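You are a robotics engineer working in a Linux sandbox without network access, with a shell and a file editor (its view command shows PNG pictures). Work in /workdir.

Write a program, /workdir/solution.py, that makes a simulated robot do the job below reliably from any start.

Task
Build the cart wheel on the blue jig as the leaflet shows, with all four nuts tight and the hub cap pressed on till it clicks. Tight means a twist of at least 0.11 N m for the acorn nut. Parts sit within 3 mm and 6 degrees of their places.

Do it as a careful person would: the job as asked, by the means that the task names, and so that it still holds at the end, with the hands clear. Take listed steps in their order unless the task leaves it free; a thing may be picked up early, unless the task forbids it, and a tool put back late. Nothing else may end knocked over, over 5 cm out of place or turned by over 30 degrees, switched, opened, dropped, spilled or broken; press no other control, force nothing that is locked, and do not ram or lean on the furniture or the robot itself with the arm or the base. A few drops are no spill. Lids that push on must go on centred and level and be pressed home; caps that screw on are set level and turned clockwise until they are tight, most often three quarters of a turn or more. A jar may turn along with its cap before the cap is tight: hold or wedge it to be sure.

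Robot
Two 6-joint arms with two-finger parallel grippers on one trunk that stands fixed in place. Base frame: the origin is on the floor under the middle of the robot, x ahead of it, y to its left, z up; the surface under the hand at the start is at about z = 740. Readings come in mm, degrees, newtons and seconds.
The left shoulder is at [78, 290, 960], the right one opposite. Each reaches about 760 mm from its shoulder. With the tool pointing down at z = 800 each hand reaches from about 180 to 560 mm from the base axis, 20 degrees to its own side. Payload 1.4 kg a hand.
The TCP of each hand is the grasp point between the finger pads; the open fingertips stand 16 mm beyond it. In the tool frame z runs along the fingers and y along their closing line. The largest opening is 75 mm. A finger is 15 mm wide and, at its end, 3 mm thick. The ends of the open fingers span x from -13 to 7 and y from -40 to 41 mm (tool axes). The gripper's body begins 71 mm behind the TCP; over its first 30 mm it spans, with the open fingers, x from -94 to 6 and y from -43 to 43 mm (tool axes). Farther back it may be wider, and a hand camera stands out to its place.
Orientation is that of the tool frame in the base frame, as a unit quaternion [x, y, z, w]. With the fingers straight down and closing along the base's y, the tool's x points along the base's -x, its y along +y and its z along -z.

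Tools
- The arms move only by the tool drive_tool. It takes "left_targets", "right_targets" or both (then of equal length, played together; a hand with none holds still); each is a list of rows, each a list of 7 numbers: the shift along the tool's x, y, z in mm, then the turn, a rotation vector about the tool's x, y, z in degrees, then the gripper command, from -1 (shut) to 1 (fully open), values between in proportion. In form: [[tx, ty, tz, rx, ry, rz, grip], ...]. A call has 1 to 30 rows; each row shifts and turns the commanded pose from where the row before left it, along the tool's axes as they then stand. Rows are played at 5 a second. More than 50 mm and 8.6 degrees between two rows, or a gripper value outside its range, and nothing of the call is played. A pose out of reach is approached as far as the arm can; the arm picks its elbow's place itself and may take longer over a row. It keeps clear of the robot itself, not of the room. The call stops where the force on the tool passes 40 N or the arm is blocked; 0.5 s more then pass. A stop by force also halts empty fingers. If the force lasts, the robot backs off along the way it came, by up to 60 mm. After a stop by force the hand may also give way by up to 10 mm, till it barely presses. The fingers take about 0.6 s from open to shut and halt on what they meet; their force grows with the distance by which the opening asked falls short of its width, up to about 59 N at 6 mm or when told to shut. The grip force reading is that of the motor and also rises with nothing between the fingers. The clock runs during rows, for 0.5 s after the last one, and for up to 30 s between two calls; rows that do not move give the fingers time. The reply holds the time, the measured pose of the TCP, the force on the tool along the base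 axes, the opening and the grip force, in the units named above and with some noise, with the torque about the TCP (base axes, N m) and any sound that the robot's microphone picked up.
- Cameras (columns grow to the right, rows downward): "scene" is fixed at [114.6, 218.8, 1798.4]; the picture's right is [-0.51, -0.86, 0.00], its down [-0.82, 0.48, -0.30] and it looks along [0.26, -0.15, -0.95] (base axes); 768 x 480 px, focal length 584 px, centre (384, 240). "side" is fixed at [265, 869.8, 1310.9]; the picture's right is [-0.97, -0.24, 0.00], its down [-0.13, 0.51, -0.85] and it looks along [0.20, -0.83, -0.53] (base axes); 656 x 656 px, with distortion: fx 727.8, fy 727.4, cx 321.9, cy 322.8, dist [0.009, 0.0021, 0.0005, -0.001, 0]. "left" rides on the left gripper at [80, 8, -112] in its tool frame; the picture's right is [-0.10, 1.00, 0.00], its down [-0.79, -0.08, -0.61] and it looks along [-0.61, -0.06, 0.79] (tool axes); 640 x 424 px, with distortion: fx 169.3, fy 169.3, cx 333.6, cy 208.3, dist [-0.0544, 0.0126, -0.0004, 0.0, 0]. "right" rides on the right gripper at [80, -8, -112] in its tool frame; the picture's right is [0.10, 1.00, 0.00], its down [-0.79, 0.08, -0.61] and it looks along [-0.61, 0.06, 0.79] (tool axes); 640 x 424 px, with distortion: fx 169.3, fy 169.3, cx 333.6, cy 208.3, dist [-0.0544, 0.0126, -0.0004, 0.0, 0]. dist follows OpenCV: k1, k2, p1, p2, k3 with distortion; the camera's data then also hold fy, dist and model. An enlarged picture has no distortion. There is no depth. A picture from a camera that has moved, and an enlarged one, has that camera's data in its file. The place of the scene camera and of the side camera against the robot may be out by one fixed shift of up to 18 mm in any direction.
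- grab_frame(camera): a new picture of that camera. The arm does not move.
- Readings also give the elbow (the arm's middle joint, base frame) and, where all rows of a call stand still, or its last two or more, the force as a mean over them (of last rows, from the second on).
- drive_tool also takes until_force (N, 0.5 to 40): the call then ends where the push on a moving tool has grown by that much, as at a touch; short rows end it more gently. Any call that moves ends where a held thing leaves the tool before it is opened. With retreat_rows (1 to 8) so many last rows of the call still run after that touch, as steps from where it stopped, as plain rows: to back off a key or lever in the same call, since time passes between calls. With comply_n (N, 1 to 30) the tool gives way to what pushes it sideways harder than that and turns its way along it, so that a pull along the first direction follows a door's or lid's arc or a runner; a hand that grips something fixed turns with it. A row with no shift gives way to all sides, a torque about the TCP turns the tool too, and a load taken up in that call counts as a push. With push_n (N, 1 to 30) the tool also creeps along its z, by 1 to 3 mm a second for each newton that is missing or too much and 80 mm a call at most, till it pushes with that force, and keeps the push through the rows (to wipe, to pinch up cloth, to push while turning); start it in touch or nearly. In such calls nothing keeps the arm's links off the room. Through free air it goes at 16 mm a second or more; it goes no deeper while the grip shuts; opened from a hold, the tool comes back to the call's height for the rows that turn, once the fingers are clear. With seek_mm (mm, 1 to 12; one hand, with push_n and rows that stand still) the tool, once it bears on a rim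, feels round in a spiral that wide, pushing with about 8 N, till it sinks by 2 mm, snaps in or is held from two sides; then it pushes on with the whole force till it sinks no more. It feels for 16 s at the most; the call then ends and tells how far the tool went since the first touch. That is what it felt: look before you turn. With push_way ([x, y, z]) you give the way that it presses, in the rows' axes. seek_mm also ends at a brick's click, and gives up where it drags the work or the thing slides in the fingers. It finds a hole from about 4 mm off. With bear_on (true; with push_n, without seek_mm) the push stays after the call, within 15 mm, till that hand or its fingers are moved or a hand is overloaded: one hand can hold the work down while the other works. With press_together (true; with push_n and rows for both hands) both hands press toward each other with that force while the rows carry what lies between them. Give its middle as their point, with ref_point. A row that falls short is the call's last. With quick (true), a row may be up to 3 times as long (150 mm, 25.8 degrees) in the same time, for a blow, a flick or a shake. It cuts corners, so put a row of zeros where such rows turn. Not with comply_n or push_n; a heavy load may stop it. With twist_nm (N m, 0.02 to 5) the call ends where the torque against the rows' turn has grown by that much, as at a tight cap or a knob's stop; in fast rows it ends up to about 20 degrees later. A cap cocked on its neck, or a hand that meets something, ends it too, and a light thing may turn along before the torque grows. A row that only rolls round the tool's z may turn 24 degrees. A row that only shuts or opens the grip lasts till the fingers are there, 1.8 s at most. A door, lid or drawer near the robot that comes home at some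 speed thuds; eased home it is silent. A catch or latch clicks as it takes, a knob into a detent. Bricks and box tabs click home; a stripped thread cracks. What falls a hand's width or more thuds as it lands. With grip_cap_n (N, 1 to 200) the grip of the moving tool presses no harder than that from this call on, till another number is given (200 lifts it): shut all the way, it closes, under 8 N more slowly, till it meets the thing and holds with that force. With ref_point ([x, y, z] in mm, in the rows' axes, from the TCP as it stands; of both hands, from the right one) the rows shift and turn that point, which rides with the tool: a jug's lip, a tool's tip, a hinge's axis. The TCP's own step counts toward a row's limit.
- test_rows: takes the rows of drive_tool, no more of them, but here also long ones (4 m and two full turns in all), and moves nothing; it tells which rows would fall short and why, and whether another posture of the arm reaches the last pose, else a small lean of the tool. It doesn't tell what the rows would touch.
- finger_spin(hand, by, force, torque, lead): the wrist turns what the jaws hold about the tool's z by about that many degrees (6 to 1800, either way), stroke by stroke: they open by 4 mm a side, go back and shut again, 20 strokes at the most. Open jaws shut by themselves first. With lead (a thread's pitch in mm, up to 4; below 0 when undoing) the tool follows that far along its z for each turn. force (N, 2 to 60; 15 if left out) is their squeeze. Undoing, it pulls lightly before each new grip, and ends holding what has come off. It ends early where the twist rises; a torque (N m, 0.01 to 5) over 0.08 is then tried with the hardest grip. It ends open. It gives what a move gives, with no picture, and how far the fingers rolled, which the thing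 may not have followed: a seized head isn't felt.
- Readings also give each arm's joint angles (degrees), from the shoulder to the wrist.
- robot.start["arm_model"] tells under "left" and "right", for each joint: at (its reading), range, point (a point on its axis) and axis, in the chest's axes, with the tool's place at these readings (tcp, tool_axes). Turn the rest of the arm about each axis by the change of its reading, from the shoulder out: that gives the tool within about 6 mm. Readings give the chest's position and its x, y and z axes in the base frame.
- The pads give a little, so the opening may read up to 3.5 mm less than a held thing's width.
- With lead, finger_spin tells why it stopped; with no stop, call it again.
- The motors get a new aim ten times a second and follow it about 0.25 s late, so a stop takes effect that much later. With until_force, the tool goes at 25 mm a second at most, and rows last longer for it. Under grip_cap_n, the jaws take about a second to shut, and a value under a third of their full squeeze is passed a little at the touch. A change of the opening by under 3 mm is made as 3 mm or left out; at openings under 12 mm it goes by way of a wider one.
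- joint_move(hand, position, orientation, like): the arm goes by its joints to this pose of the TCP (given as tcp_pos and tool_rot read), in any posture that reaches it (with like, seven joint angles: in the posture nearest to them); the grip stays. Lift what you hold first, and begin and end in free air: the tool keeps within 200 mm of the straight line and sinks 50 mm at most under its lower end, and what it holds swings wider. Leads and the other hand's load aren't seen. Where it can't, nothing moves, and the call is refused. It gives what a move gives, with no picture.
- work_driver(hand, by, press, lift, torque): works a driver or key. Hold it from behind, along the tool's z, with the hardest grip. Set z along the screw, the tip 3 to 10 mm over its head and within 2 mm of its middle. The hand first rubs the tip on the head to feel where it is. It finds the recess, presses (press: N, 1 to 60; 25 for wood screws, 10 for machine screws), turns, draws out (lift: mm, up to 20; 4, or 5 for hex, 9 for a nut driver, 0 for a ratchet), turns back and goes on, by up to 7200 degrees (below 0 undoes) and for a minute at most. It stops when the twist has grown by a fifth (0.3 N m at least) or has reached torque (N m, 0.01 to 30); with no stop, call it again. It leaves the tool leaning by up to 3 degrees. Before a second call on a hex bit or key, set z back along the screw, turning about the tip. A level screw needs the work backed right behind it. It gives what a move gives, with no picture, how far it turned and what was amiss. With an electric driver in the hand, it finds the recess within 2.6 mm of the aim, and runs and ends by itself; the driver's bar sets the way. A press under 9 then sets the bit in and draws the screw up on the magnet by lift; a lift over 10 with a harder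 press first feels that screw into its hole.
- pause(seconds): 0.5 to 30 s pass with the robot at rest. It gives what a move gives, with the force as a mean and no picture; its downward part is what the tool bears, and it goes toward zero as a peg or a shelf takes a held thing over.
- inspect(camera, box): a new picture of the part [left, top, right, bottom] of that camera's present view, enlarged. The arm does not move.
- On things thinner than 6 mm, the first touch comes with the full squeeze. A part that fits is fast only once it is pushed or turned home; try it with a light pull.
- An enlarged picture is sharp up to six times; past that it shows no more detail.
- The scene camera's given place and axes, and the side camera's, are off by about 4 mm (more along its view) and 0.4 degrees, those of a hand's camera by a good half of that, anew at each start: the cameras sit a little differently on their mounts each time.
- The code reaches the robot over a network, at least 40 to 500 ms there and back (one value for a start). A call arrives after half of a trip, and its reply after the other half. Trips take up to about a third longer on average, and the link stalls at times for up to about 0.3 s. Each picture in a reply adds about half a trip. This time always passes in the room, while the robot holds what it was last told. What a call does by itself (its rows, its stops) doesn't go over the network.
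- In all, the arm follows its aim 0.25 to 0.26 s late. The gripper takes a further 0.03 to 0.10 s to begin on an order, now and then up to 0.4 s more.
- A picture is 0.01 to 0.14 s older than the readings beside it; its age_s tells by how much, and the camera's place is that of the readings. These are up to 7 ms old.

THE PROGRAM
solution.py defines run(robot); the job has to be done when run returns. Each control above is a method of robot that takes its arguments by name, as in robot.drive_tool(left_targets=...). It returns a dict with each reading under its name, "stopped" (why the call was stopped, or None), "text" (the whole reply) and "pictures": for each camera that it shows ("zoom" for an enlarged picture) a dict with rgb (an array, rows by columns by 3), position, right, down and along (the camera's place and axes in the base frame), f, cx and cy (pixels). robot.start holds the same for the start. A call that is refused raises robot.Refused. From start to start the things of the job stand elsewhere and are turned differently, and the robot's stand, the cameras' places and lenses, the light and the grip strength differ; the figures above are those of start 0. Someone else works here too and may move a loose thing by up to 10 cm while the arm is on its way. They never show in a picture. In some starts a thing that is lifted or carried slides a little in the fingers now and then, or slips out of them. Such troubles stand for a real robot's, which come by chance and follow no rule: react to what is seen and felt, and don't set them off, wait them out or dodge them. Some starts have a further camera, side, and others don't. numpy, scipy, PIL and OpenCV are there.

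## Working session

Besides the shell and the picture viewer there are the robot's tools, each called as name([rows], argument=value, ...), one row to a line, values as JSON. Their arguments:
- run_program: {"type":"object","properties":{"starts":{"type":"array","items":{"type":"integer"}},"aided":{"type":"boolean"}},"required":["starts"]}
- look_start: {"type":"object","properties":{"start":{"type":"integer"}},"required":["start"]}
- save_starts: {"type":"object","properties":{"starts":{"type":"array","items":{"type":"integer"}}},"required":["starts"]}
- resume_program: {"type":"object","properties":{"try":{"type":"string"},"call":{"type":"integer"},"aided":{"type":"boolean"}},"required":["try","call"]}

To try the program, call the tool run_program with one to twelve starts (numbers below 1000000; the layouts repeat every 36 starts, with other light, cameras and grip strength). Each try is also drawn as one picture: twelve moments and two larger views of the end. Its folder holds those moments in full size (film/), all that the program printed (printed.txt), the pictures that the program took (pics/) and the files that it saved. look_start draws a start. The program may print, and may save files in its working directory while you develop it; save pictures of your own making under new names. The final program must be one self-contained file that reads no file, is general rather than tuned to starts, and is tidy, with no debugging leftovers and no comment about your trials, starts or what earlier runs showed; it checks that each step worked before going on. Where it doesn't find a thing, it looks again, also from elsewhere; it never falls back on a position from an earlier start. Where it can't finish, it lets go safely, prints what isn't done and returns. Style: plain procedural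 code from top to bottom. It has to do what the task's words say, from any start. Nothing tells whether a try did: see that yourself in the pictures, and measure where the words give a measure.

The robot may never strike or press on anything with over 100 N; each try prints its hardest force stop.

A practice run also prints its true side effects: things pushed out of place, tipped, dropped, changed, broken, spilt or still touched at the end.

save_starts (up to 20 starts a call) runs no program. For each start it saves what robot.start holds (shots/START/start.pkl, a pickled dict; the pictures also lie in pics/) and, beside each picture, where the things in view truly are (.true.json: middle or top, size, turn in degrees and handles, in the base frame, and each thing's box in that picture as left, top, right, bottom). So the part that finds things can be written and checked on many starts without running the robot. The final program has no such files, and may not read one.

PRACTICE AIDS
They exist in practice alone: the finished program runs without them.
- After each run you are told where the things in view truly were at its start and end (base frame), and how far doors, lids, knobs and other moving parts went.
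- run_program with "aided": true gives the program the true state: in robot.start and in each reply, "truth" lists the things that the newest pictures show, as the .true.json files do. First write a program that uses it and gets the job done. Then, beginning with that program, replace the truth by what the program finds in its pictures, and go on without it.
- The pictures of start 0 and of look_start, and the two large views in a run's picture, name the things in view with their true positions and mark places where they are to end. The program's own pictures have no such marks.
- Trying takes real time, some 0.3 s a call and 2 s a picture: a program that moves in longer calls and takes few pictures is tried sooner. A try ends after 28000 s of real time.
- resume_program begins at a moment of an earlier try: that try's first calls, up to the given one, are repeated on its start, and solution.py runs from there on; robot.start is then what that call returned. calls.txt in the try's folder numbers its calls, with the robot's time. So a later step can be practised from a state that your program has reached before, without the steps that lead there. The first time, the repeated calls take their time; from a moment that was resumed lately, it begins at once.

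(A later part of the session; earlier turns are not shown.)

View /workdir/v/a.png

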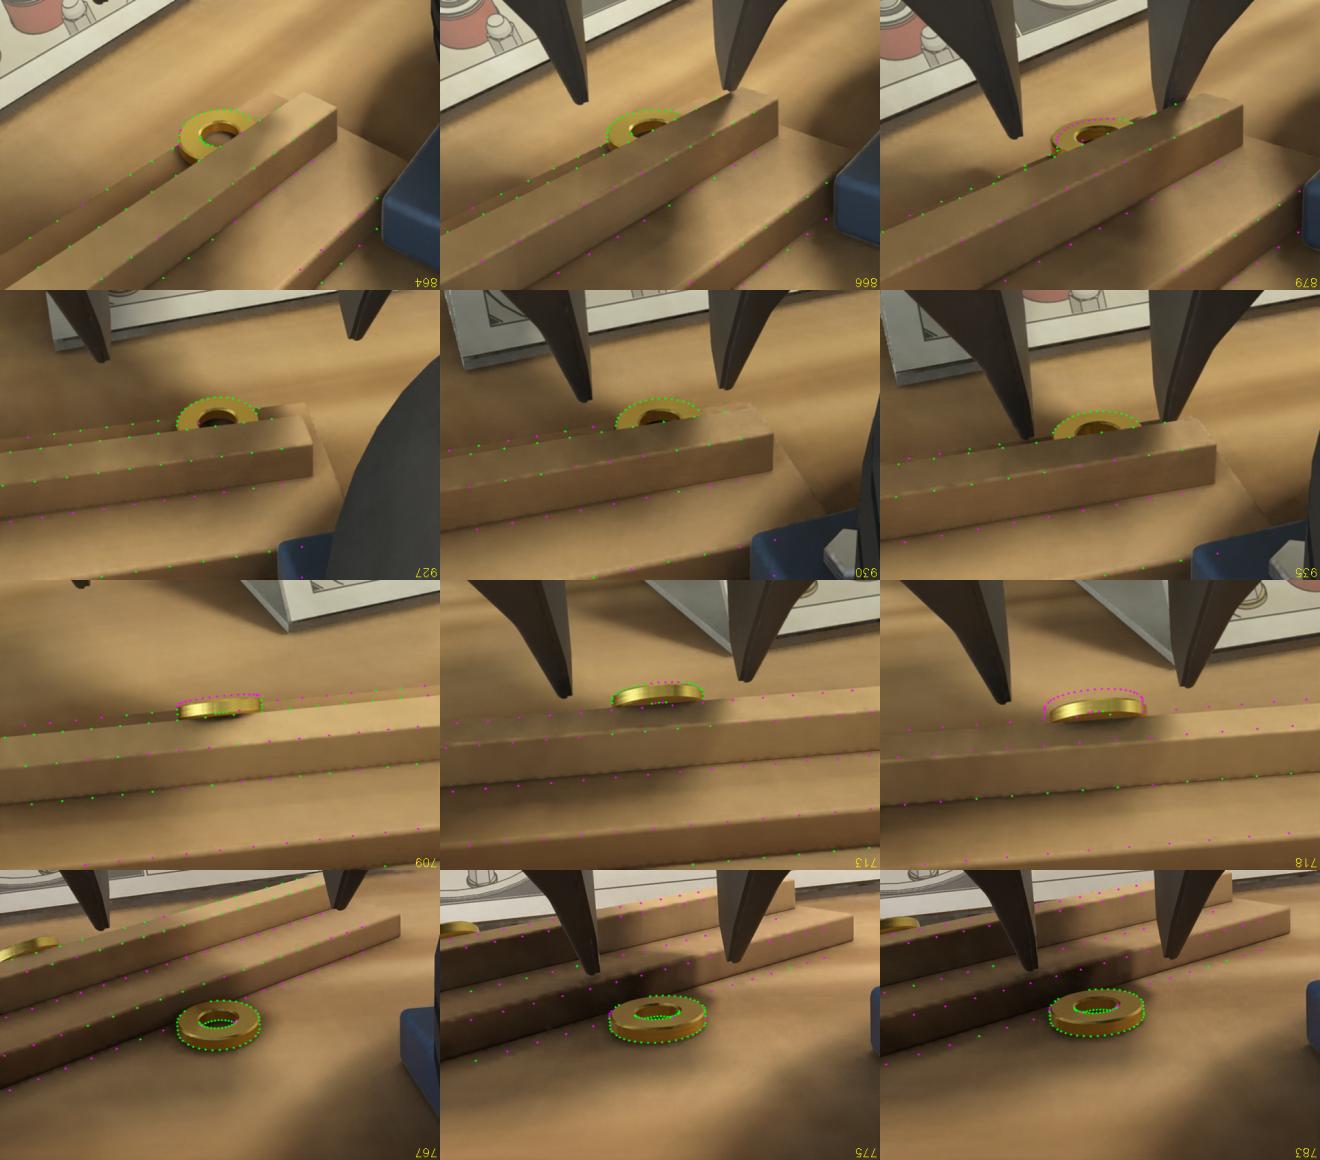

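run_program(starts=[144,145,146,147,148,149,150,151,152,153,154,155])

```text
start 144: the program ran to its end; ended at 2645 s after 1529 calls; force stops 0; side effects: none; picture: runs/067_start144/film.png
truly, at the start (base frame, mm): 
truly, at the end (base frame, mm): red rim half middle [510.0, 25.0, 778.0], turned -91.0 degrees; white rim half middle [511.0, 25.0, 793.0], turned 1.0 degrees; ribbed cart tire middle [510.0, 26.0, 776.0], turned -82.0 degrees; flanged bearing middle [510.0, 25.0, 760.0], turned -159.0 degrees; flanged bearing middle [510.0, 25.0, 801.0], turned -70.0 degrees; brass spacer middle [510.0, 25.0, 780.0], turned -136.0 degrees; orange dust seal middle [510.0, 25.0, 811.0], turned -68.0 degrees; rim bolt middle [538.0, -3.0, 788.0], turned -97.0 degrees; yellow zinc washer middle [482.0, 53.0, 789.0], turned 172.0 degrees; rim bolt middle [482.0, -3.0, 788.0], turned -98.0 degrees; yellow zinc washer middle [538.0, 53.0, 789.0], turned -42.0 degrees; rim bolt middle [482.0, 53.0, 788.0], turned -38.0 degrees; yellow zinc washer middle [481.0, -3.0, 789.0], turned 0.0 degrees; rim bolt middle [538.0, 53.0, 788.0], turned -97.0 degrees; yellow zinc washer middle [539.0, -4.0, 789.0], turned -24.0 degrees; acorn nut middle [538.0, 53.0, 802.0], turned 66.0 degrees
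dropped on purpose

start 145: the program ran to its end; ended at 2419 s after 1535 calls; force stops 0; side effects: none; picture: runs/067_start145/film.png
truly, at the start (base frame, mm): red rim half middle [421.0, -203.0, 766.0], turned -92.0 degrees; white rim half middle [633.0, -236.0, 748.0], turned -94.0 degrees; ribbed cart tire middle [442.0, 274.0, 761.0], turned -95.0 degrees; flanged bearing middle [349.0, 461.0, 746.0], turned -104.0 degrees; flanged bearing middle [537.0, 448.0, 746.0], turned -11.0 degrees; brass spacer middle [615.0, 463.0, 754.0], turned -91.0 degrees; orange dust seal middle [404.0, -345.0, 744.0], turned -88.0 degrees; rim bolt middle [397.0, 26.0, 751.0], turned -107.0 degrees; yellow zinc washer middle [624.0, 265.0, 758.0], turned -83.0 degrees; rim bolt middle [351.0, 27.0, 751.0], turned -72.0 degrees; yellow zinc washer middle [628.0, 223.0, 758.0], turned -83.0 degrees; rim bolt middle [381.0, 97.0, 751.0], turned -79.0 degrees; yellow zinc washer middle [633.0, 181.0, 758.0], turned -83.0 degrees; rim bolt middle [486.0, -96.0, 751.0], turned -93.0 degrees; yellow zinc washer middle [638.0, 140.0, 758.0], turned -83.0 degrees; acorn nut middle [457.0, -306.0, 751.0], turned -21.0 degrees
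truly, at the end (base frame, mm): red rim half middle [510.0, 25.0, 778.0], turned -91.0 degrees; white rim half middle [511.0, 25.0, 793.0], turned -90.0 degrees; ribbed cart tire middle [510.0, 25.0, 776.0], turned -157.0 degrees; flanged bearing middle [510.0, 25.0, 760.0], turned -178.0 degrees; flanged bearing middle [510.0, 25.0, 801.0], turned -65.0 degrees; brass spacer middle [510.0, 25.0, 780.0], turned -141.0 degrees; orange dust seal middle [510.0, 25.0, 811.0], turned -41.0 degrees; rim bolt middle [482.0, -3.0, 788.0], turned -98.0 degrees; yellow zinc washer middle [539.0, -3.0, 789.0], turned 79.0 degrees; rim bolt middle [538.0, -3.0, 788.0], turned -97.0 degrees; yellow zinc washer middle [538.0, 53.0, 789.0], turned -1.0 degrees; rim bolt middle [538.0, 53.0, 788.0], turned -97.0 degrees; yellow zinc washer middle [481.0, -4.0, 789.0], turned -92.0 degrees; rim bolt middle [482.0, 53.0, 788.0], turned -98.0 degrees; yellow zinc washer middle [482.0, 54.0, 789.0], turned -57.0 degrees; acorn nut middle [538.0, -3.0, 802.0], turned 83.0 degrees
dropped on purpose

start 146: the program ran to its end; ended at 2546 s after 1591 calls; force stops 0; side effects: none; picture: runs/067_start146/film.png
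truly, at the start (base frame, mm): 
truly, at the end (base frame, mm): red rim half middle [510.0, 25.0, 778.0], turned -91.0 degrees; white rim half middle [511.0, 25.0, 793.0], turned -89.0 degrees; ribbed cart tire middle [510.0, 25.0, 776.0], turned -75.0 degrees; flanged bearing middle [510.0, 25.0, 760.0], turned 172.0 degrees; flanged bearing middle [510.0, 25.0, 801.0], turned -59.0 degrees; brass spacer middle [510.0, 25.0, 780.0], turned -134.0 degrees; orange dust seal middle [510.0, 25.0, 812.0], turned -53.0 degrees; rim bolt middle [538.0, -3.0, 788.0], turned -97.0 degrees; yellow zinc washer middle [538.0, 53.0, 789.0], turned -17.0 degrees; rim bolt middle [482.0, -3.0, 788.0], turned -98.0 degrees; yellow zinc washer middle [482.0, -3.0, 789.0], turned -102.0 degrees; rim bolt middle [482.0, 53.0, 788.0], turned -98.0 degrees; yellow zinc washer middle [482.0, 53.0, 789.0], turned -53.0 degrees; rim bolt middle [538.0, 53.0, 788.0], turned -87.0 degrees; yellow zinc washer middle [538.0, -4.0, 789.0], turned -30.0 degrees; acorn nut middle [538.0, -3.0, 802.0], turned 85.0 degrees
the tyre hangs askew in the fingers
dropped on purpose

start 147: the program ran to its end; ended at 799 s after 512 calls; force stops 0; side effects: none; picture: runs/067_start147/film.png
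truly, at the start (base frame, mm): red rim half middle [383.0, -173.0, 766.0], turned -85.0 degrees; white rim half middle [598.0, -157.0, 748.0], turned -76.0 degrees; ribbed cart tire middle [417.0, 300.0, 761.0], turned -87.0 degrees; flanged bearing middle [337.0, 469.0, 746.0], turned -110.0 degrees; flanged bearing middle [482.0, 442.0, 746.0], turned 9.0 degrees; brass spacer middle [591.0, 460.0, 754.0], turned -108.0 degrees; orange dust seal middle [371.0, -324.0, 744.0], turned -114.0 degrees; rim bolt middle [322.0, 89.0, 751.0], turned -116.0 degrees; yellow zinc washer middle [668.0, 258.0, 758.0], turned -96.0 degrees; rim bolt middle [417.0, 106.0, 751.0], turned -110.0 degrees; yellow zinc washer middle [663.0, 216.0, 758.0], turned -96.0 degrees; rim bolt middle [401.0, 33.0, 751.0], turned -60.0 degrees; yellow zinc washer middle [658.0, 174.0, 758.0], turned -96.0 degrees; rim bolt middle [350.0, -7.0, 751.0], turned -71.0 degrees; yellow zinc washer middle [654.0, 133.0, 758.0], turned -96.0 degrees; acorn nut middle [530.0, -269.0, 751.0], turned 32.0 degrees
truly, at the end (base frame, mm): red rim half middle [510.0, 75.0, 778.0], turned -89.0 degrees; white rim half middle [547.0, -53.0, 778.0], turned -111.0 degrees; ribbed cart tire middle [510.0, 75.0, 776.0], turned -111.0 degrees; flanged bearing middle [510.0, 75.0, 760.0], turned 171.0 degrees; flanged bearing middle [510.0, 75.0, 801.0], turned -36.0 degrees; brass spacer middle [510.0, 75.0, 780.0], turned -153.0 degrees; orange dust seal middle [371.0, -324.0, 744.0], turned -114.0 degrees; rim bolt middle [538.0, 47.0, 788.0], turned -149.0 degrees; yellow zinc washer middle [668.0, 258.0, 758.0], turned -96.0 degrees; rim bolt middle [481.0, 103.0, 788.0], turned -89.0 degrees;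 yellow zinc washer middle [663.0, 216.0, 758.0], turned -96.0 degrees; rim bolt middle [481.0, 47.0, 788.0], turned -90.0 degrees; yellow zinc washer middle [658.0, 174.0, 758.0], turned -96.0 degrees; rim bolt middle [538.0, 103.0, 788.0], turned -30.0 degrees; yellow zinc washer middle [654.0, 133.0, 758.0], turned -96.0 degrees; acorn nut middle [530.0, -269.0, 751.0], turned 32.0 degrees
the white rim half has slipped out of the fingers
TROUBLE 9 Trouble('the right arm is stuck')

start 148: the program ran to its end; ended at 2560 s after 1668 calls; force stops 0; side effects: none; picture: runs/067_start148/film.png
truly, at the start (base frame, mm): red rim half middle [383.0, -230.0, 766.0], turned -94.0 degrees; white rim half middle [573.0, -222.0, 748.0], turned -99.0 degrees; ribbed cart tire middle [418.0, 259.0, 761.0], turned -92.0 degrees; flanged bearing middle [351.0, 417.0, 746.0], turned -76.0 degrees; flanged bearing middle [567.0, 429.0, 746.0], turned -24.0 degrees; brass spacer middle [489.0, 406.0, 754.0], turned -116.0 degrees; orange dust seal middle [414.0, -413.0, 744.0], turned -79.0 degrees; rim bolt middle [461.0, 122.0, 751.0], turned -112.0 degrees; yellow zinc washer middle [592.0, 236.0, 758.0], turned -73.0 degrees; rim bolt middle [317.0, 71.0, 751.0], turned -93.0 degrees; yellow zinc washer middle [605.0, 195.0, 758.0], turned -73.0 degrees; rim bolt middle [395.0, -74.0, 751.0], turned -93.0 degrees; yellow zinc washer middle [617.0, 155.0, 758.0], turned -73.0 degrees; rim bolt middle [384.0, -127.0, 751.0], turned -63.0 degrees; yellow zinc washer middle [630.0, 115.0, 758.0], turned -73.0 degrees; acorn nut middle [446.0, -344.0, 751.0], turned -15.0 degrees
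truly, at the end (base frame, mm): red rim half middle [510.0, 25.0, 778.0], turned -90.0 degrees; white rim half middle [511.0, 25.0, 793.0], turned -89.0 degrees; ribbed cart tire middle [510.0, 26.0, 776.0], turned -101.0 degrees; flanged bearing middle [510.0, 25.0, 760.0], turned -145.0 degrees; flanged bearing middle [510.0, 25.0, 801.0], turned -68.0 degrees; brass spacer middle [510.0, 25.0, 780.0], turned -175.0 degrees; orange dust seal middle [510.0, 25.0, 811.0], turned -24.0 degrees; rim bolt middle [482.0, 53.0, 788.0], turned -98.0 degrees; yellow zinc washer middle [539.0, -4.0, 789.0], turned -67.0 degrees; rim bolt middle [538.0, -3.0, 788.0], turned -97.0 degrees; yellow zinc washer middle [482.0, -3.0, 789.0], turned -81.0 degrees; rim bolt middle [482.0, -3.0, 788.0], turned -98.0 degrees; yellow zinc washer middle [538.0, 53.0, 789.0], turned -68.0 degrees; rim bolt middle [538.0, 53.0, 788.0], turned -37.0 degrees; yellow zinc washer middle [482.0, 53.0, 789.0], turned -53.0 degrees; acorn nut middle [538.0, -3.0, 802.0], turned 84.0 degrees
dropped on purpose
the washer does not go into its place

start 149: the program ran to its end; ended at 2288 s after 1482 calls; force stops 0; side effects: none; picture: runs/067_start149/film.png
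truly, at the start (base frame, mm): red rim half middle [414.0, -186.0, 766.0], turned -81.0 degrees; white rim half middle [599.0, -214.0, 748.0], turned -105.0 degrees; ribbed cart tire middle [434.0, 271.0, 761.0], turned -82.0 degrees; flanged bearing middle [392.0, 484.0, 746.0], turned -81.0 degrees; flanged bearing middle [513.0, 457.0, 746.0], turned -36.0 degrees; brass spacer middle [629.0, 364.0, 754.0], turned -100.0 degrees; orange dust seal middle [342.0, -356.0, 744.0], turned -112.0 degrees; rim bolt middle [404.0, 11.0, 751.0], turned -96.0 degrees; yellow zinc washer middle [639.0, 239.0, 758.0], turned -85.0 degrees; rim bolt middle [344.0, 42.0, 751.0], turned -65.0 degrees; yellow zinc washer middle [643.0, 197.0, 758.0], turned -85.0 degrees; rim bolt middle [343.0, -22.0, 751.0], turned -117.0 degrees; yellow zinc washer middle [646.0, 155.0, 758.0], turned -85.0 degrees; rim bolt middle [387.0, -24.0, 751.0], turned -96.0 degrees; yellow zinc washer middle [649.0, 113.0, 758.0], turned -85.0 degrees; acorn nut middle [477.0, -297.0, 751.0], turned -4.0 degrees
truly, at the end (base frame, mm): red rim half middle [510.0, 25.0, 778.0], turned -90.0 degrees; white rim half middle [511.0, 25.0, 793.0], turned -89.0 degrees; ribbed cart tire middle [510.0, 26.0, 776.0], turned -88.0 degrees; flanged bearing middle [510.0, 25.0, 760.0], turned -157.0 degrees; flanged bearing middle [510.0, 25.0, 801.0], turned -88.0 degrees; brass spacer middle [510.0, 25.0, 780.0], turned -137.0 degrees; orange dust seal middle [510.0, 25.0, 811.0], turned -68.0 degrees; rim bolt middle [482.0, 53.0, 788.0], turned -98.0 degrees; yellow zinc washer middle [538.0, -4.0, 789.0], turned -31.0 degrees; rim bolt middle [538.0, 53.0, 788.0], turned -37.0 degrees; yellow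 zinc washer middle [538.0, 53.0, 789.0], turned -33.0 degrees; rim bolt middle [538.0, -3.0, 788.0], turned -97.0 degrees; yellow zinc washer middle [482.0, 53.0, 789.0], turned -100.0 degrees; rim bolt middle [482.0, -3.0, 788.0], turned -98.0 degrees; yellow zinc washer middle [481.0, -3.0, 789.0], turned -37.0 degrees; acorn nut middle [482.0, -3.0, 802.0], turned 90.0 degrees
dropped on purpose

start 150: the program ran to its end; ended at 2680 s after 1658 calls; force stops 0; side effects: none; picture: runs/067_start150/film.png
truly, at the start (base frame, mm): red rim half middle [407.0, -187.0, 766.0], turned -73.0 degrees; white rim half middle [648.0, -208.0, 748.0], turned -112.0 degrees; ribbed cart tire middle [431.0, 273.0, 761.0], turned -99.0 degrees; flanged bearing middle [377.0, 431.0, 746.0], turned -90.0 degrees; flanged bearing middle [438.0, 477.0, 746.0], turned 15.0 degrees; brass spacer middle [494.0, 466.0, 754.0], turned -65.0 degrees; orange dust seal middle [364.0, -321.0, 744.0], turned -61.0 degrees; rim bolt middle [393.0, 111.0, 751.0], turned -90.0 degrees; yellow zinc washer middle [638.0, 225.0, 758.0], turned -90.0 degrees; rim bolt middle [327.0, 34.0, 751.0], turned -66.0 degrees; yellow zinc washer middle [638.0, 183.0, 758.0], turned -90.0 degrees; rim bolt middle [391.0, -75.0, 751.0], turned -78.0 degrees; yellow zinc washer middle [638.0, 141.0, 758.0], turned -90.0 degrees; rim bolt middle [415.0, 69.0, 751.0], turned -83.0 degrees; yellow zinc washer middle [638.0, 99.0, 758.0], turned -90.0 degrees; acorn nut middle [428.0, -350.0, 751.0], turned 8.0 degrees
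truly, at the end (base frame, mm): red rim half middle [510.0, 25.0, 778.0], turned -90.0 degrees; white rim half middle [510.0, 25.0, 793.0], turned -89.0 degrees; ribbed cart tire middle [510.0, 25.0, 776.0], turned -86.0 degrees; flanged bearing middle [510.0, 25.0, 760.0], turned -155.0 degrees; flanged bearing middle [510.0, 25.0, 801.0], turned -48.0 degrees; brass spacer middle [510.0, 25.0, 780.0], turned -115.0 degrees; orange dust seal middle [510.0, 24.0, 811.0], turned -21.0 degrees; rim bolt middle [482.0, -3.0, 788.0], turned -98.0 degrees; yellow zinc washer middle [481.0, 53.0, 789.0], turned -55.0 degrees; rim bolt middle [538.0, -3.0, 788.0], turned -97.0 degrees; yellow zinc washer middle [482.0, -3.0, 789.0], turned -64.0 degrees; rim bolt middle [538.0, 53.0, 788.0], turned -95.0 degrees; yellow zinc washer middle [538.0, -4.0, 789.0], turned -67.0 degrees; rim bolt middle [482.0, 53.0, 788.0], turned -98.0 degrees; yellow zinc washer middle [538.0, 53.0, 789.0], turned -55.0 degrees; acorn nut middle [538.0, 53.0, 802.0], turned 106.0 degrees
dropped on purpose

start 151: the program ran to its end; ended at 2890 s after 1710 calls; force stops 0; side effects: none; picture: runs/067_start151/film.png
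truly, at the start (base frame, mm): red rim half middle [413.0, -191.0, 766.0], turned -97.0 degrees; white rim half middle [588.0, -178.0, 748.0], turned -98.0 degrees; ribbed cart tire middle [426.0, 261.0, 761.0], turned -80.0 degrees; flanged bearing middle [322.0, 460.0, 746.0], turned -90.0 degrees; flanged bearing middle [415.0, 448.0, 746.0], turned -26.0 degrees; brass spacer middle [633.0, 437.0, 754.0], turned -96.0 degrees; orange dust seal middle [369.0, -380.0, 744.0], turned -61.0 degrees; rim bolt middle [339.0, 105.0, 751.0], turned -103.0 degrees; yellow zinc washer middle [636.0, 335.0, 758.0], turned -86.0 degrees; rim bolt middle [421.0, 115.0, 751.0], turned -105.0 degrees; yellow zinc washer middle [639.0, 293.0, 758.0], turned -86.0 degrees; rim bolt middle [334.0, 71.0, 751.0], turned -127.0 degrees; yellow zinc washer middle [642.0, 251.0, 758.0], turned -86.0 degrees; rim bolt middle [337.0, -86.0, 751.0], turned -118.0 degrees; yellow zinc washer middle [645.0, 209.0, 758.0], turned -86.0 degrees; acorn nut middle [323.0, -333.0, 751.0], turned -20.0 degrees
truly, at the end (base frame, mm): red rim half middle [510.0, 25.0, 778.0], turned -91.0 degrees; white rim half middle [511.0, 25.0, 793.0], turned -89.0 degrees; ribbed cart tire middle [510.0, 26.0, 776.0], turned -83.0 degrees; flanged bearing middle [510.0, 25.0, 760.0], turned -171.0 degrees; flanged bearing middle [510.0, 25.0, 801.0], turned -79.0 degrees; brass spacer middle [510.0, 25.0, 780.0], turned -140.0 degrees; orange dust seal middle [510.0, 26.0, 811.0], turned -10.0 degrees; rim bolt middle [482.0, -3.0, 788.0], turned -98.0 degrees; yellow zinc washer middle [538.0, -4.0, 789.0], turned -30.0 degrees; rim bolt middle [482.0, 53.0, 788.0], turned -98.0 degrees; yellow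 zinc washer middle [538.0, 53.0, 789.0], turned -46.0 degrees; rim bolt middle [538.0, 53.0, 788.0], turned -97.0 degrees; yellow zinc washer middle [482.0, 53.0, 789.0], turned -120.0 degrees; rim bolt middle [538.0, -3.0, 788.0], turned -156.0 degrees; yellow zinc washer middle [482.0, -3.0, 789.0], turned -24.0 degrees; acorn nut middle [538.0, -3.0, 802.0], turned 138.0 degrees
dropped on purpose

start 152: the program ran to its end; ended at 2482 s after 1632 calls; force stops 0; side effects: none; picture: runs/067_start152/film.png
truly, at the start (base frame, mm): 
truly, at the end (base frame, mm): red rim half middle [510.0, 25.0, 778.0], turned -90.0 degrees; white rim half middle [511.0, 25.0, 793.0], turned -90.0 degrees; ribbed cart tire middle [510.0, 25.0, 776.0], turned -71.0 degrees; flanged bearing middle [510.0, 25.0, 760.0], turned -143.0 degrees; flanged bearing middle [510.0, 25.0, 801.0], turned -44.0 degrees; brass spacer middle [510.0, 25.0, 780.0], turned -128.0 degrees; orange dust seal middle [510.0, 26.0, 811.0], turned -14.0 degrees; rim bolt middle [482.0, 53.0, 788.0], turned -38.0 degrees; yellow zinc washer middle [481.0, 53.0, 789.0], turned -16.0 degrees; rim bolt middle [538.0, -3.0, 788.0], turned -157.0 degrees; yellow zinc washer middle [481.0, -3.0, 789.0], turned -42.0 degrees; rim bolt middle [482.0, -3.0, 788.0], turned -38.0 degrees; yellow zinc washer middle [538.0, 53.0, 789.0], turned -132.0 degrees; rim bolt middle [538.0, 53.0, 788.0], turned -97.0 degrees; yellow zinc washer middle [538.0, -4.0, 789.0], turned -74.0 degrees; acorn nut middle [538.0, 53.0, 802.0], turned 106.0 degrees
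the washer has slipped out of the fingers
dropped on purpose
the fallen washer has slipped out of the fingers

start 153: the program ran to its end; ended at 2644 s after 1553 calls; force stops 0; side effects: none; picture: runs/067_start153/film.png
truly, at the start (base frame, mm): red rim half middle [397.0, -161.0, 766.0], turned -93.0 degrees; white rim half middle [603.0, -168.0, 748.0], turned -90.0 degrees; ribbed cart tire middle [417.0, 271.0, 761.0], turned -92.0 degrees; flanged bearing middle [403.0, 486.0, 746.0], turned -84.0 degrees; flanged bearing middle [453.0, 429.0, 746.0], turned -29.0 degrees; brass spacer middle [586.0, 345.0, 754.0], turned -58.0 degrees; orange dust seal middle [431.0, -405.0, 744.0], turned -121.0 degrees; rim bolt middle [382.0, 98.0, 751.0], turned -106.0 degrees; yellow zinc washer middle [590.0, 194.0, 758.0], turned -71.0 degrees; rim bolt middle [358.0, 137.0, 751.0], turned -79.0 degrees; yellow zinc washer middle [603.0, 155.0, 758.0], turned -72.0 degrees; rim bolt middle [358.0, -15.0, 751.0], turned -106.0 degrees; yellow zinc washer middle [616.0, 115.0, 758.0], turned -72.0 degrees; rim bolt middle [340.0, 42.0, 751.0], turned -69.0 degrees; yellow zinc washer middle [630.0, 75.0, 758.0], turned -72.0 degrees; acorn nut middle [362.0, -292.0, 751.0], turned -7.0 degrees
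truly, at the end (base frame, mm): red rim half middle [510.0, 25.0, 778.0], turned -90.0 degrees; white rim half middle [511.0, 25.0, 793.0], turned -89.0 degrees; ribbed cart tire middle [511.0, 26.0, 776.0], turned -89.0 degrees; flanged bearing middle [510.0, 25.0, 760.0], turned -157.0 degrees; flanged bearing middle [510.0, 25.0, 801.0], turned -85.0 degrees; brass spacer middle [510.0, 25.0, 780.0], turned -105.0 degrees; orange dust seal middle [511.0, 25.0, 811.0], turned -71.0 degrees; rim bolt middle [482.0, 53.0, 788.0], turned -96.0 degrees; yellow zinc washer middle [538.0, 53.0, 789.0], turned -21.0 degrees; rim bolt middle [538.0, 53.0, 788.0], turned -97.0 degrees; yellow zinc washer middle [482.0, -3.0, 789.0], turned -46.0 degrees; rim bolt middle [482.0, -3.0, 788.0], turned -98.0 degrees; yellow zinc washer middle [481.0, 53.0, 789.0], turned -52.0 degrees; rim bolt middle [538.0, -3.0, 788.0], turned -97.0 degrees; yellow zinc washer middle [538.0, -3.0, 789.0], turned -60.0 degrees; acorn nut middle [538.0, -3.0, 802.0], turned 84.0 degrees
dropped on purpose

start 154: the program ran to its end; ended at 3486 s after 2302 calls; force stops 0; side effects: none; picture: runs/067_start154/film.png
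truly, at the start (base frame, mm): red rim half middle [402.0, -172.0, 766.0], turned -86.0 degrees; white rim half middle [600.0, -162.0, 748.0], turned -55.0 degrees; ribbed cart tire middle [448.0, 277.0, 761.0], turned -95.0 degrees; flanged bearing middle [378.0, 459.0, 746.0], turned -62.0 degrees; flanged bearing middle [444.0, 441.0, 746.0], turned -6.0 degrees; brass spacer middle [542.0, 475.0, 754.0], turned -63.0 degrees; orange dust seal middle [355.0, -376.0, 744.0], turned -70.0 degrees; rim bolt middle [394.0, 76.0, 751.0], turned -72.0 degrees; yellow zinc washer middle [641.0, 250.0, 758.0], turned -74.0 degrees; rim bolt middle [472.0, 132.0, 751.0], turned -86.0 degrees; yellow zinc washer middle [653.0, 210.0, 758.0], turned -74.0 degrees; rim bolt middle [358.0, 17.0, 751.0], turned -91.0 degrees; yellow zinc washer middle [665.0, 169.0, 758.0], turned -74.0 degrees; rim bolt middle [402.0, 19.0, 751.0], turned -94.0 degrees; yellow zinc washer middle [676.0, 129.0, 758.0], turned -74.0 degrees; acorn nut middle [434.0, -337.0, 751.0], turned -34.0 degrees
truly, at the end (base frame, mm): red rim half middle [510.0, 25.0, 778.0], turned -90.0 degrees; white rim half middle [511.0, 25.0, 793.0], turned 1.0 degrees; ribbed cart tire middle [511.0, 25.0, 776.0], turned -96.0 degrees; flanged bearing middle [510.0, 25.0, 760.0], turned -133.0 degrees; flanged bearing middle [510.0, 25.0, 801.0], turned -38.0 degrees; brass spacer middle [510.0, 25.0, 780.0], turned -112.0 degrees; orange dust seal middle [510.0, 25.0, 812.0], turned -10.0 degrees; rim bolt middle [538.0, 53.0, 788.0], turned -93.0 degrees; yellow zinc washer middle [539.0, -3.0, 789.0], turned -160.0 degrees; rim bolt middle [482.0, 53.0, 788.0], turned -95.0 degrees; yellow zinc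 washer middle [538.0, 53.0, 789.0], turned -19.0 degrees; rim bolt middle [538.0, -3.0, 788.0], turned -96.0 degrees; yellow zinc washer middle [481.0, -3.0, 789.0], turned -32.0 degrees; rim bolt middle [482.0, -3.0, 788.0], turned -98.0 degrees; yellow zinc washer middle [482.0, 53.0, 789.0], turned -38.0 degrees; acorn nut middle [482.0, -3.0, 802.0], turned 90.0 degrees
the upper bearing has slipped out of the fingers
dropped on purpose
the nut does not go into its place
the nut does not go into its place
the nut does not go into its place

start 155: the program ran to its end; ended at 2591 s after 1646 calls; force stops 0; side effects: none; picture: runs/067_start155/film.png
truly, at the start (base frame, mm): red rim half middle [421.0, -223.0, 766.0], turned -83.0 degrees; white rim half middle [587.0, -217.0, 748.0], turned -88.0 degrees; ribbed cart tire middle [434.0, 262.0, 761.0], turned -98.0 degrees; flanged bearing middle [349.0, 421.0, 746.0], turned -87.0 degrees; flanged bearing middle [506.0, 444.0, 746.0], turned 19.0 degrees; brass spacer middle [617.0, 381.0, 754.0], turned -121.0 degrees; orange dust seal middle [405.0, -354.0, 744.0], turned -106.0 degrees; rim bolt middle [318.0, -24.0, 751.0], turned -95.0 degrees; yellow zinc washer middle [627.0, 215.0, 758.0], turned -94.0 degrees; rim bolt middle [414.0, 20.0, 751.0], turned -57.0 degrees; yellow zinc washer middle [624.0, 173.0, 758.0], turned -94.0 degrees; rim bolt middle [397.0, -106.0, 751.0], turned -51.0 degrees; yellow zinc washer middle [621.0, 131.0, 758.0], turned -94.0 degrees; rim bolt middle [371.0, -20.0, 751.0], turned -81.0 degrees; yellow zinc washer middle [618.0, 89.0, 758.0], turned -94.0 degrees; acorn nut middle [456.0, -345.0, 751.0], turned -21.0 degrees
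truly, at the end (base frame, mm): red rim half middle [510.0, 25.0, 778.0], turned -91.0 degrees; white rim half middle [511.0, 25.0, 793.0], turned -90.0 degrees; ribbed cart tire middle [510.0, 26.0, 776.0], turned -86.0 degrees; flanged bearing middle [510.0, 25.0, 760.0], turned -156.0 degrees; flanged bearing middle [510.0, 25.0, 801.0], turned -35.0 degrees; brass spacer middle [510.0, 25.0, 780.0], turned -163.0 degrees; orange dust seal middle [510.0, 25.0, 811.0], turned -62.0 degrees; rim bolt middle [538.0, -4.0, 788.0], turned -92.0 degrees; yellow zinc washer middle [482.0, 54.0, 789.0], turned -54.0 degrees; rim bolt middle [482.0, 53.0, 788.0], turned -96.0 degrees; yellow zinc washer middle [481.0, -3.0, 789.0], turned -134.0 degrees; rim bolt middle [482.0, -3.0, 788.0], turned -38.0 degrees; yellow zinc washer middle [538.0, 53.0, 789.0], turned -118.0 degrees; rim bolt middle [538.0, 53.0, 788.0], turned -87.0 degrees; yellow zinc washer middle [538.0, -4.0, 789.0], turned -76.0 degrees; acorn nut middle [482.0, -3.0, 802.0], turned 86.0 degrees
dropped on purpose
```

```bash
cd /workdir; W=260 ./lg 067_start147 | awk '/STEP 9/{p=1} p' | head -n 60; grep -h "DRAG\|drag" runs/067_*/log.txt | head -30
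```

```text
[475|724s] STEP 9 ('white rim half', (0, 0))
[475|724s] grasp white rim half ((-6.80271443439783), 'right', (-30), 0, -1)
[477|732s] find_again white rim half 0.95 327 [-2.05 0.02 -10.92 -1.05 0.88 -0.65]
[477|732s] grasp white rim half ((-6.814872598804128), 'right', (-30), 0, -1)
[479|736s] find_again white rim half 0.95 341 [-0.04 1.83 -0.12 -1.04 0.85 0.07]
[482|740s] find_again white rim half 0.92 346 [-0.4 1.1 0.62 -0.77 0.84 0.1]
[488|748s] at grasp [3.76 -5.6 -4.11]
[490|752s] closed 7.40 [-1.13 -5.95 -3.84] [-3.8 0.3 2.3]
[492|754s] in hand 7.40 0.95 321 [3.95 -3.36 -5.53 -0.67 3.98 -4.46] [0.6 0.9 -4.3]
[494|764s] >> stopped in row 16 (right hand): the held thing left the tool; the commanded pose is now the measured one
[494|764s] SLIP [513.25 54.01 856.45]
[500|776s] identify [604.23 -99.84 750.] [('white rim half', 0.17, 234)]
[501|776s] identify [652.23 -87.84 750.] [('white rim half', 0.08, 297)]
[502|784s] >> left hand out of reach, approached as far as the arm can: row 1 (row 1: the arm can't take that pose from this posture; short by 12.0 mm and 1.0 degrees)
[504|788s] >> right hand out of reach, approached as far as the arm can: row 13 (row 13: the arm would meet the other arm; short by 25.0 mm and 2.0 degrees)
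[504|788s] TROUBLE the right arm is stuck
[504|788s] CHECKPOINT trouble real 1250 cpu 106
the white rim half has slipped out of the fingers
TROUBLE 9 Trouble('the right arm is stuck')
[533|728s] DRAG left [np.int64(-60), 42, 0] [ 0. 10.  0.] -3.03
[546|760s]    drag [-2.08 -9.11  0.22  1.5  -0.03 -0.33] [-1.9  1.7  1.3]
[547|763s]    drag [ 0.15 -3.66 -1.83  3.02 -0.37  0.78] [-1.8  0.6  4.1]
[548|767s]    drag [ 0.23 -3.74 -1.86  3.01 -0.38  0.77] [-0.9  1.2  5. ]
[549|770s]    drag [ 0.33 -3.62 -1.88  3.07 -0.42  0.8 ] [-0.3  1.3  4.5]
[550|774s]    drag [ 0.43 -3.51 -1.89  3.11 -0.45  0.82] [-0.3  0.6  5.6]
[581|809s] DRAG right [np.int64(20), 42, 0] [-19.32  -5.18   0.  ] -2.67
[594|841s]    drag [17.71  4.77 -0.2  -0.41  0.25  0.08] [-1.8 -3.2  1.5]
[595|844s]    drag [15.05  4.61 -1.02 -0.58  0.97  0.46] [ 0.6 -0.5  2.6]
[596|848s]    drag [13.69  4.56 -1.26 -0.68  1.39  0.67] [-0.3 -1.2  3.5]
[597|851s]    drag [12.68  4.58 -1.16 -0.73  1.71  0.8 ] [-0.5 -1.8  3.8]
[598|855s]    drag [11.98  4.39 -1.16 -0.79  1.92  0.85] [0.5 0.2 1.3]
[736|1086s] DRAG left [np.int64(0), 42, 0] [5. 0. 0.] -6.09
[747|1109s]    drag [-5.95 -0.21  0.49  0.1  -0.12 -0.41] [-1.8  0.5  2.1]
[748|1113s]    drag [ 0.29 -0.59 -2.11 -0.01 -1.72 -0.35] [-2.7  0.6  5.2]
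[748|1113s]    drag [ 0.29 -0.59 -2.11 -0.01 -1.72 -0.35] [-2.7  0.6  5.2]
[748|1113s]    drag [ 0.29 -0.59 -2.11 -0.01 -1.72 -0.35] [-2.7  0.6  5.2]
[748|1113s]    drag [ 0.29 -0.59 -2.11 -0.01 -1.72 -0.35] [-2.7  0.6  5.2]
[952|1386s] DRAG left [np.int64(-30), 18, 0] [0. 0. 0.] -1.39
```

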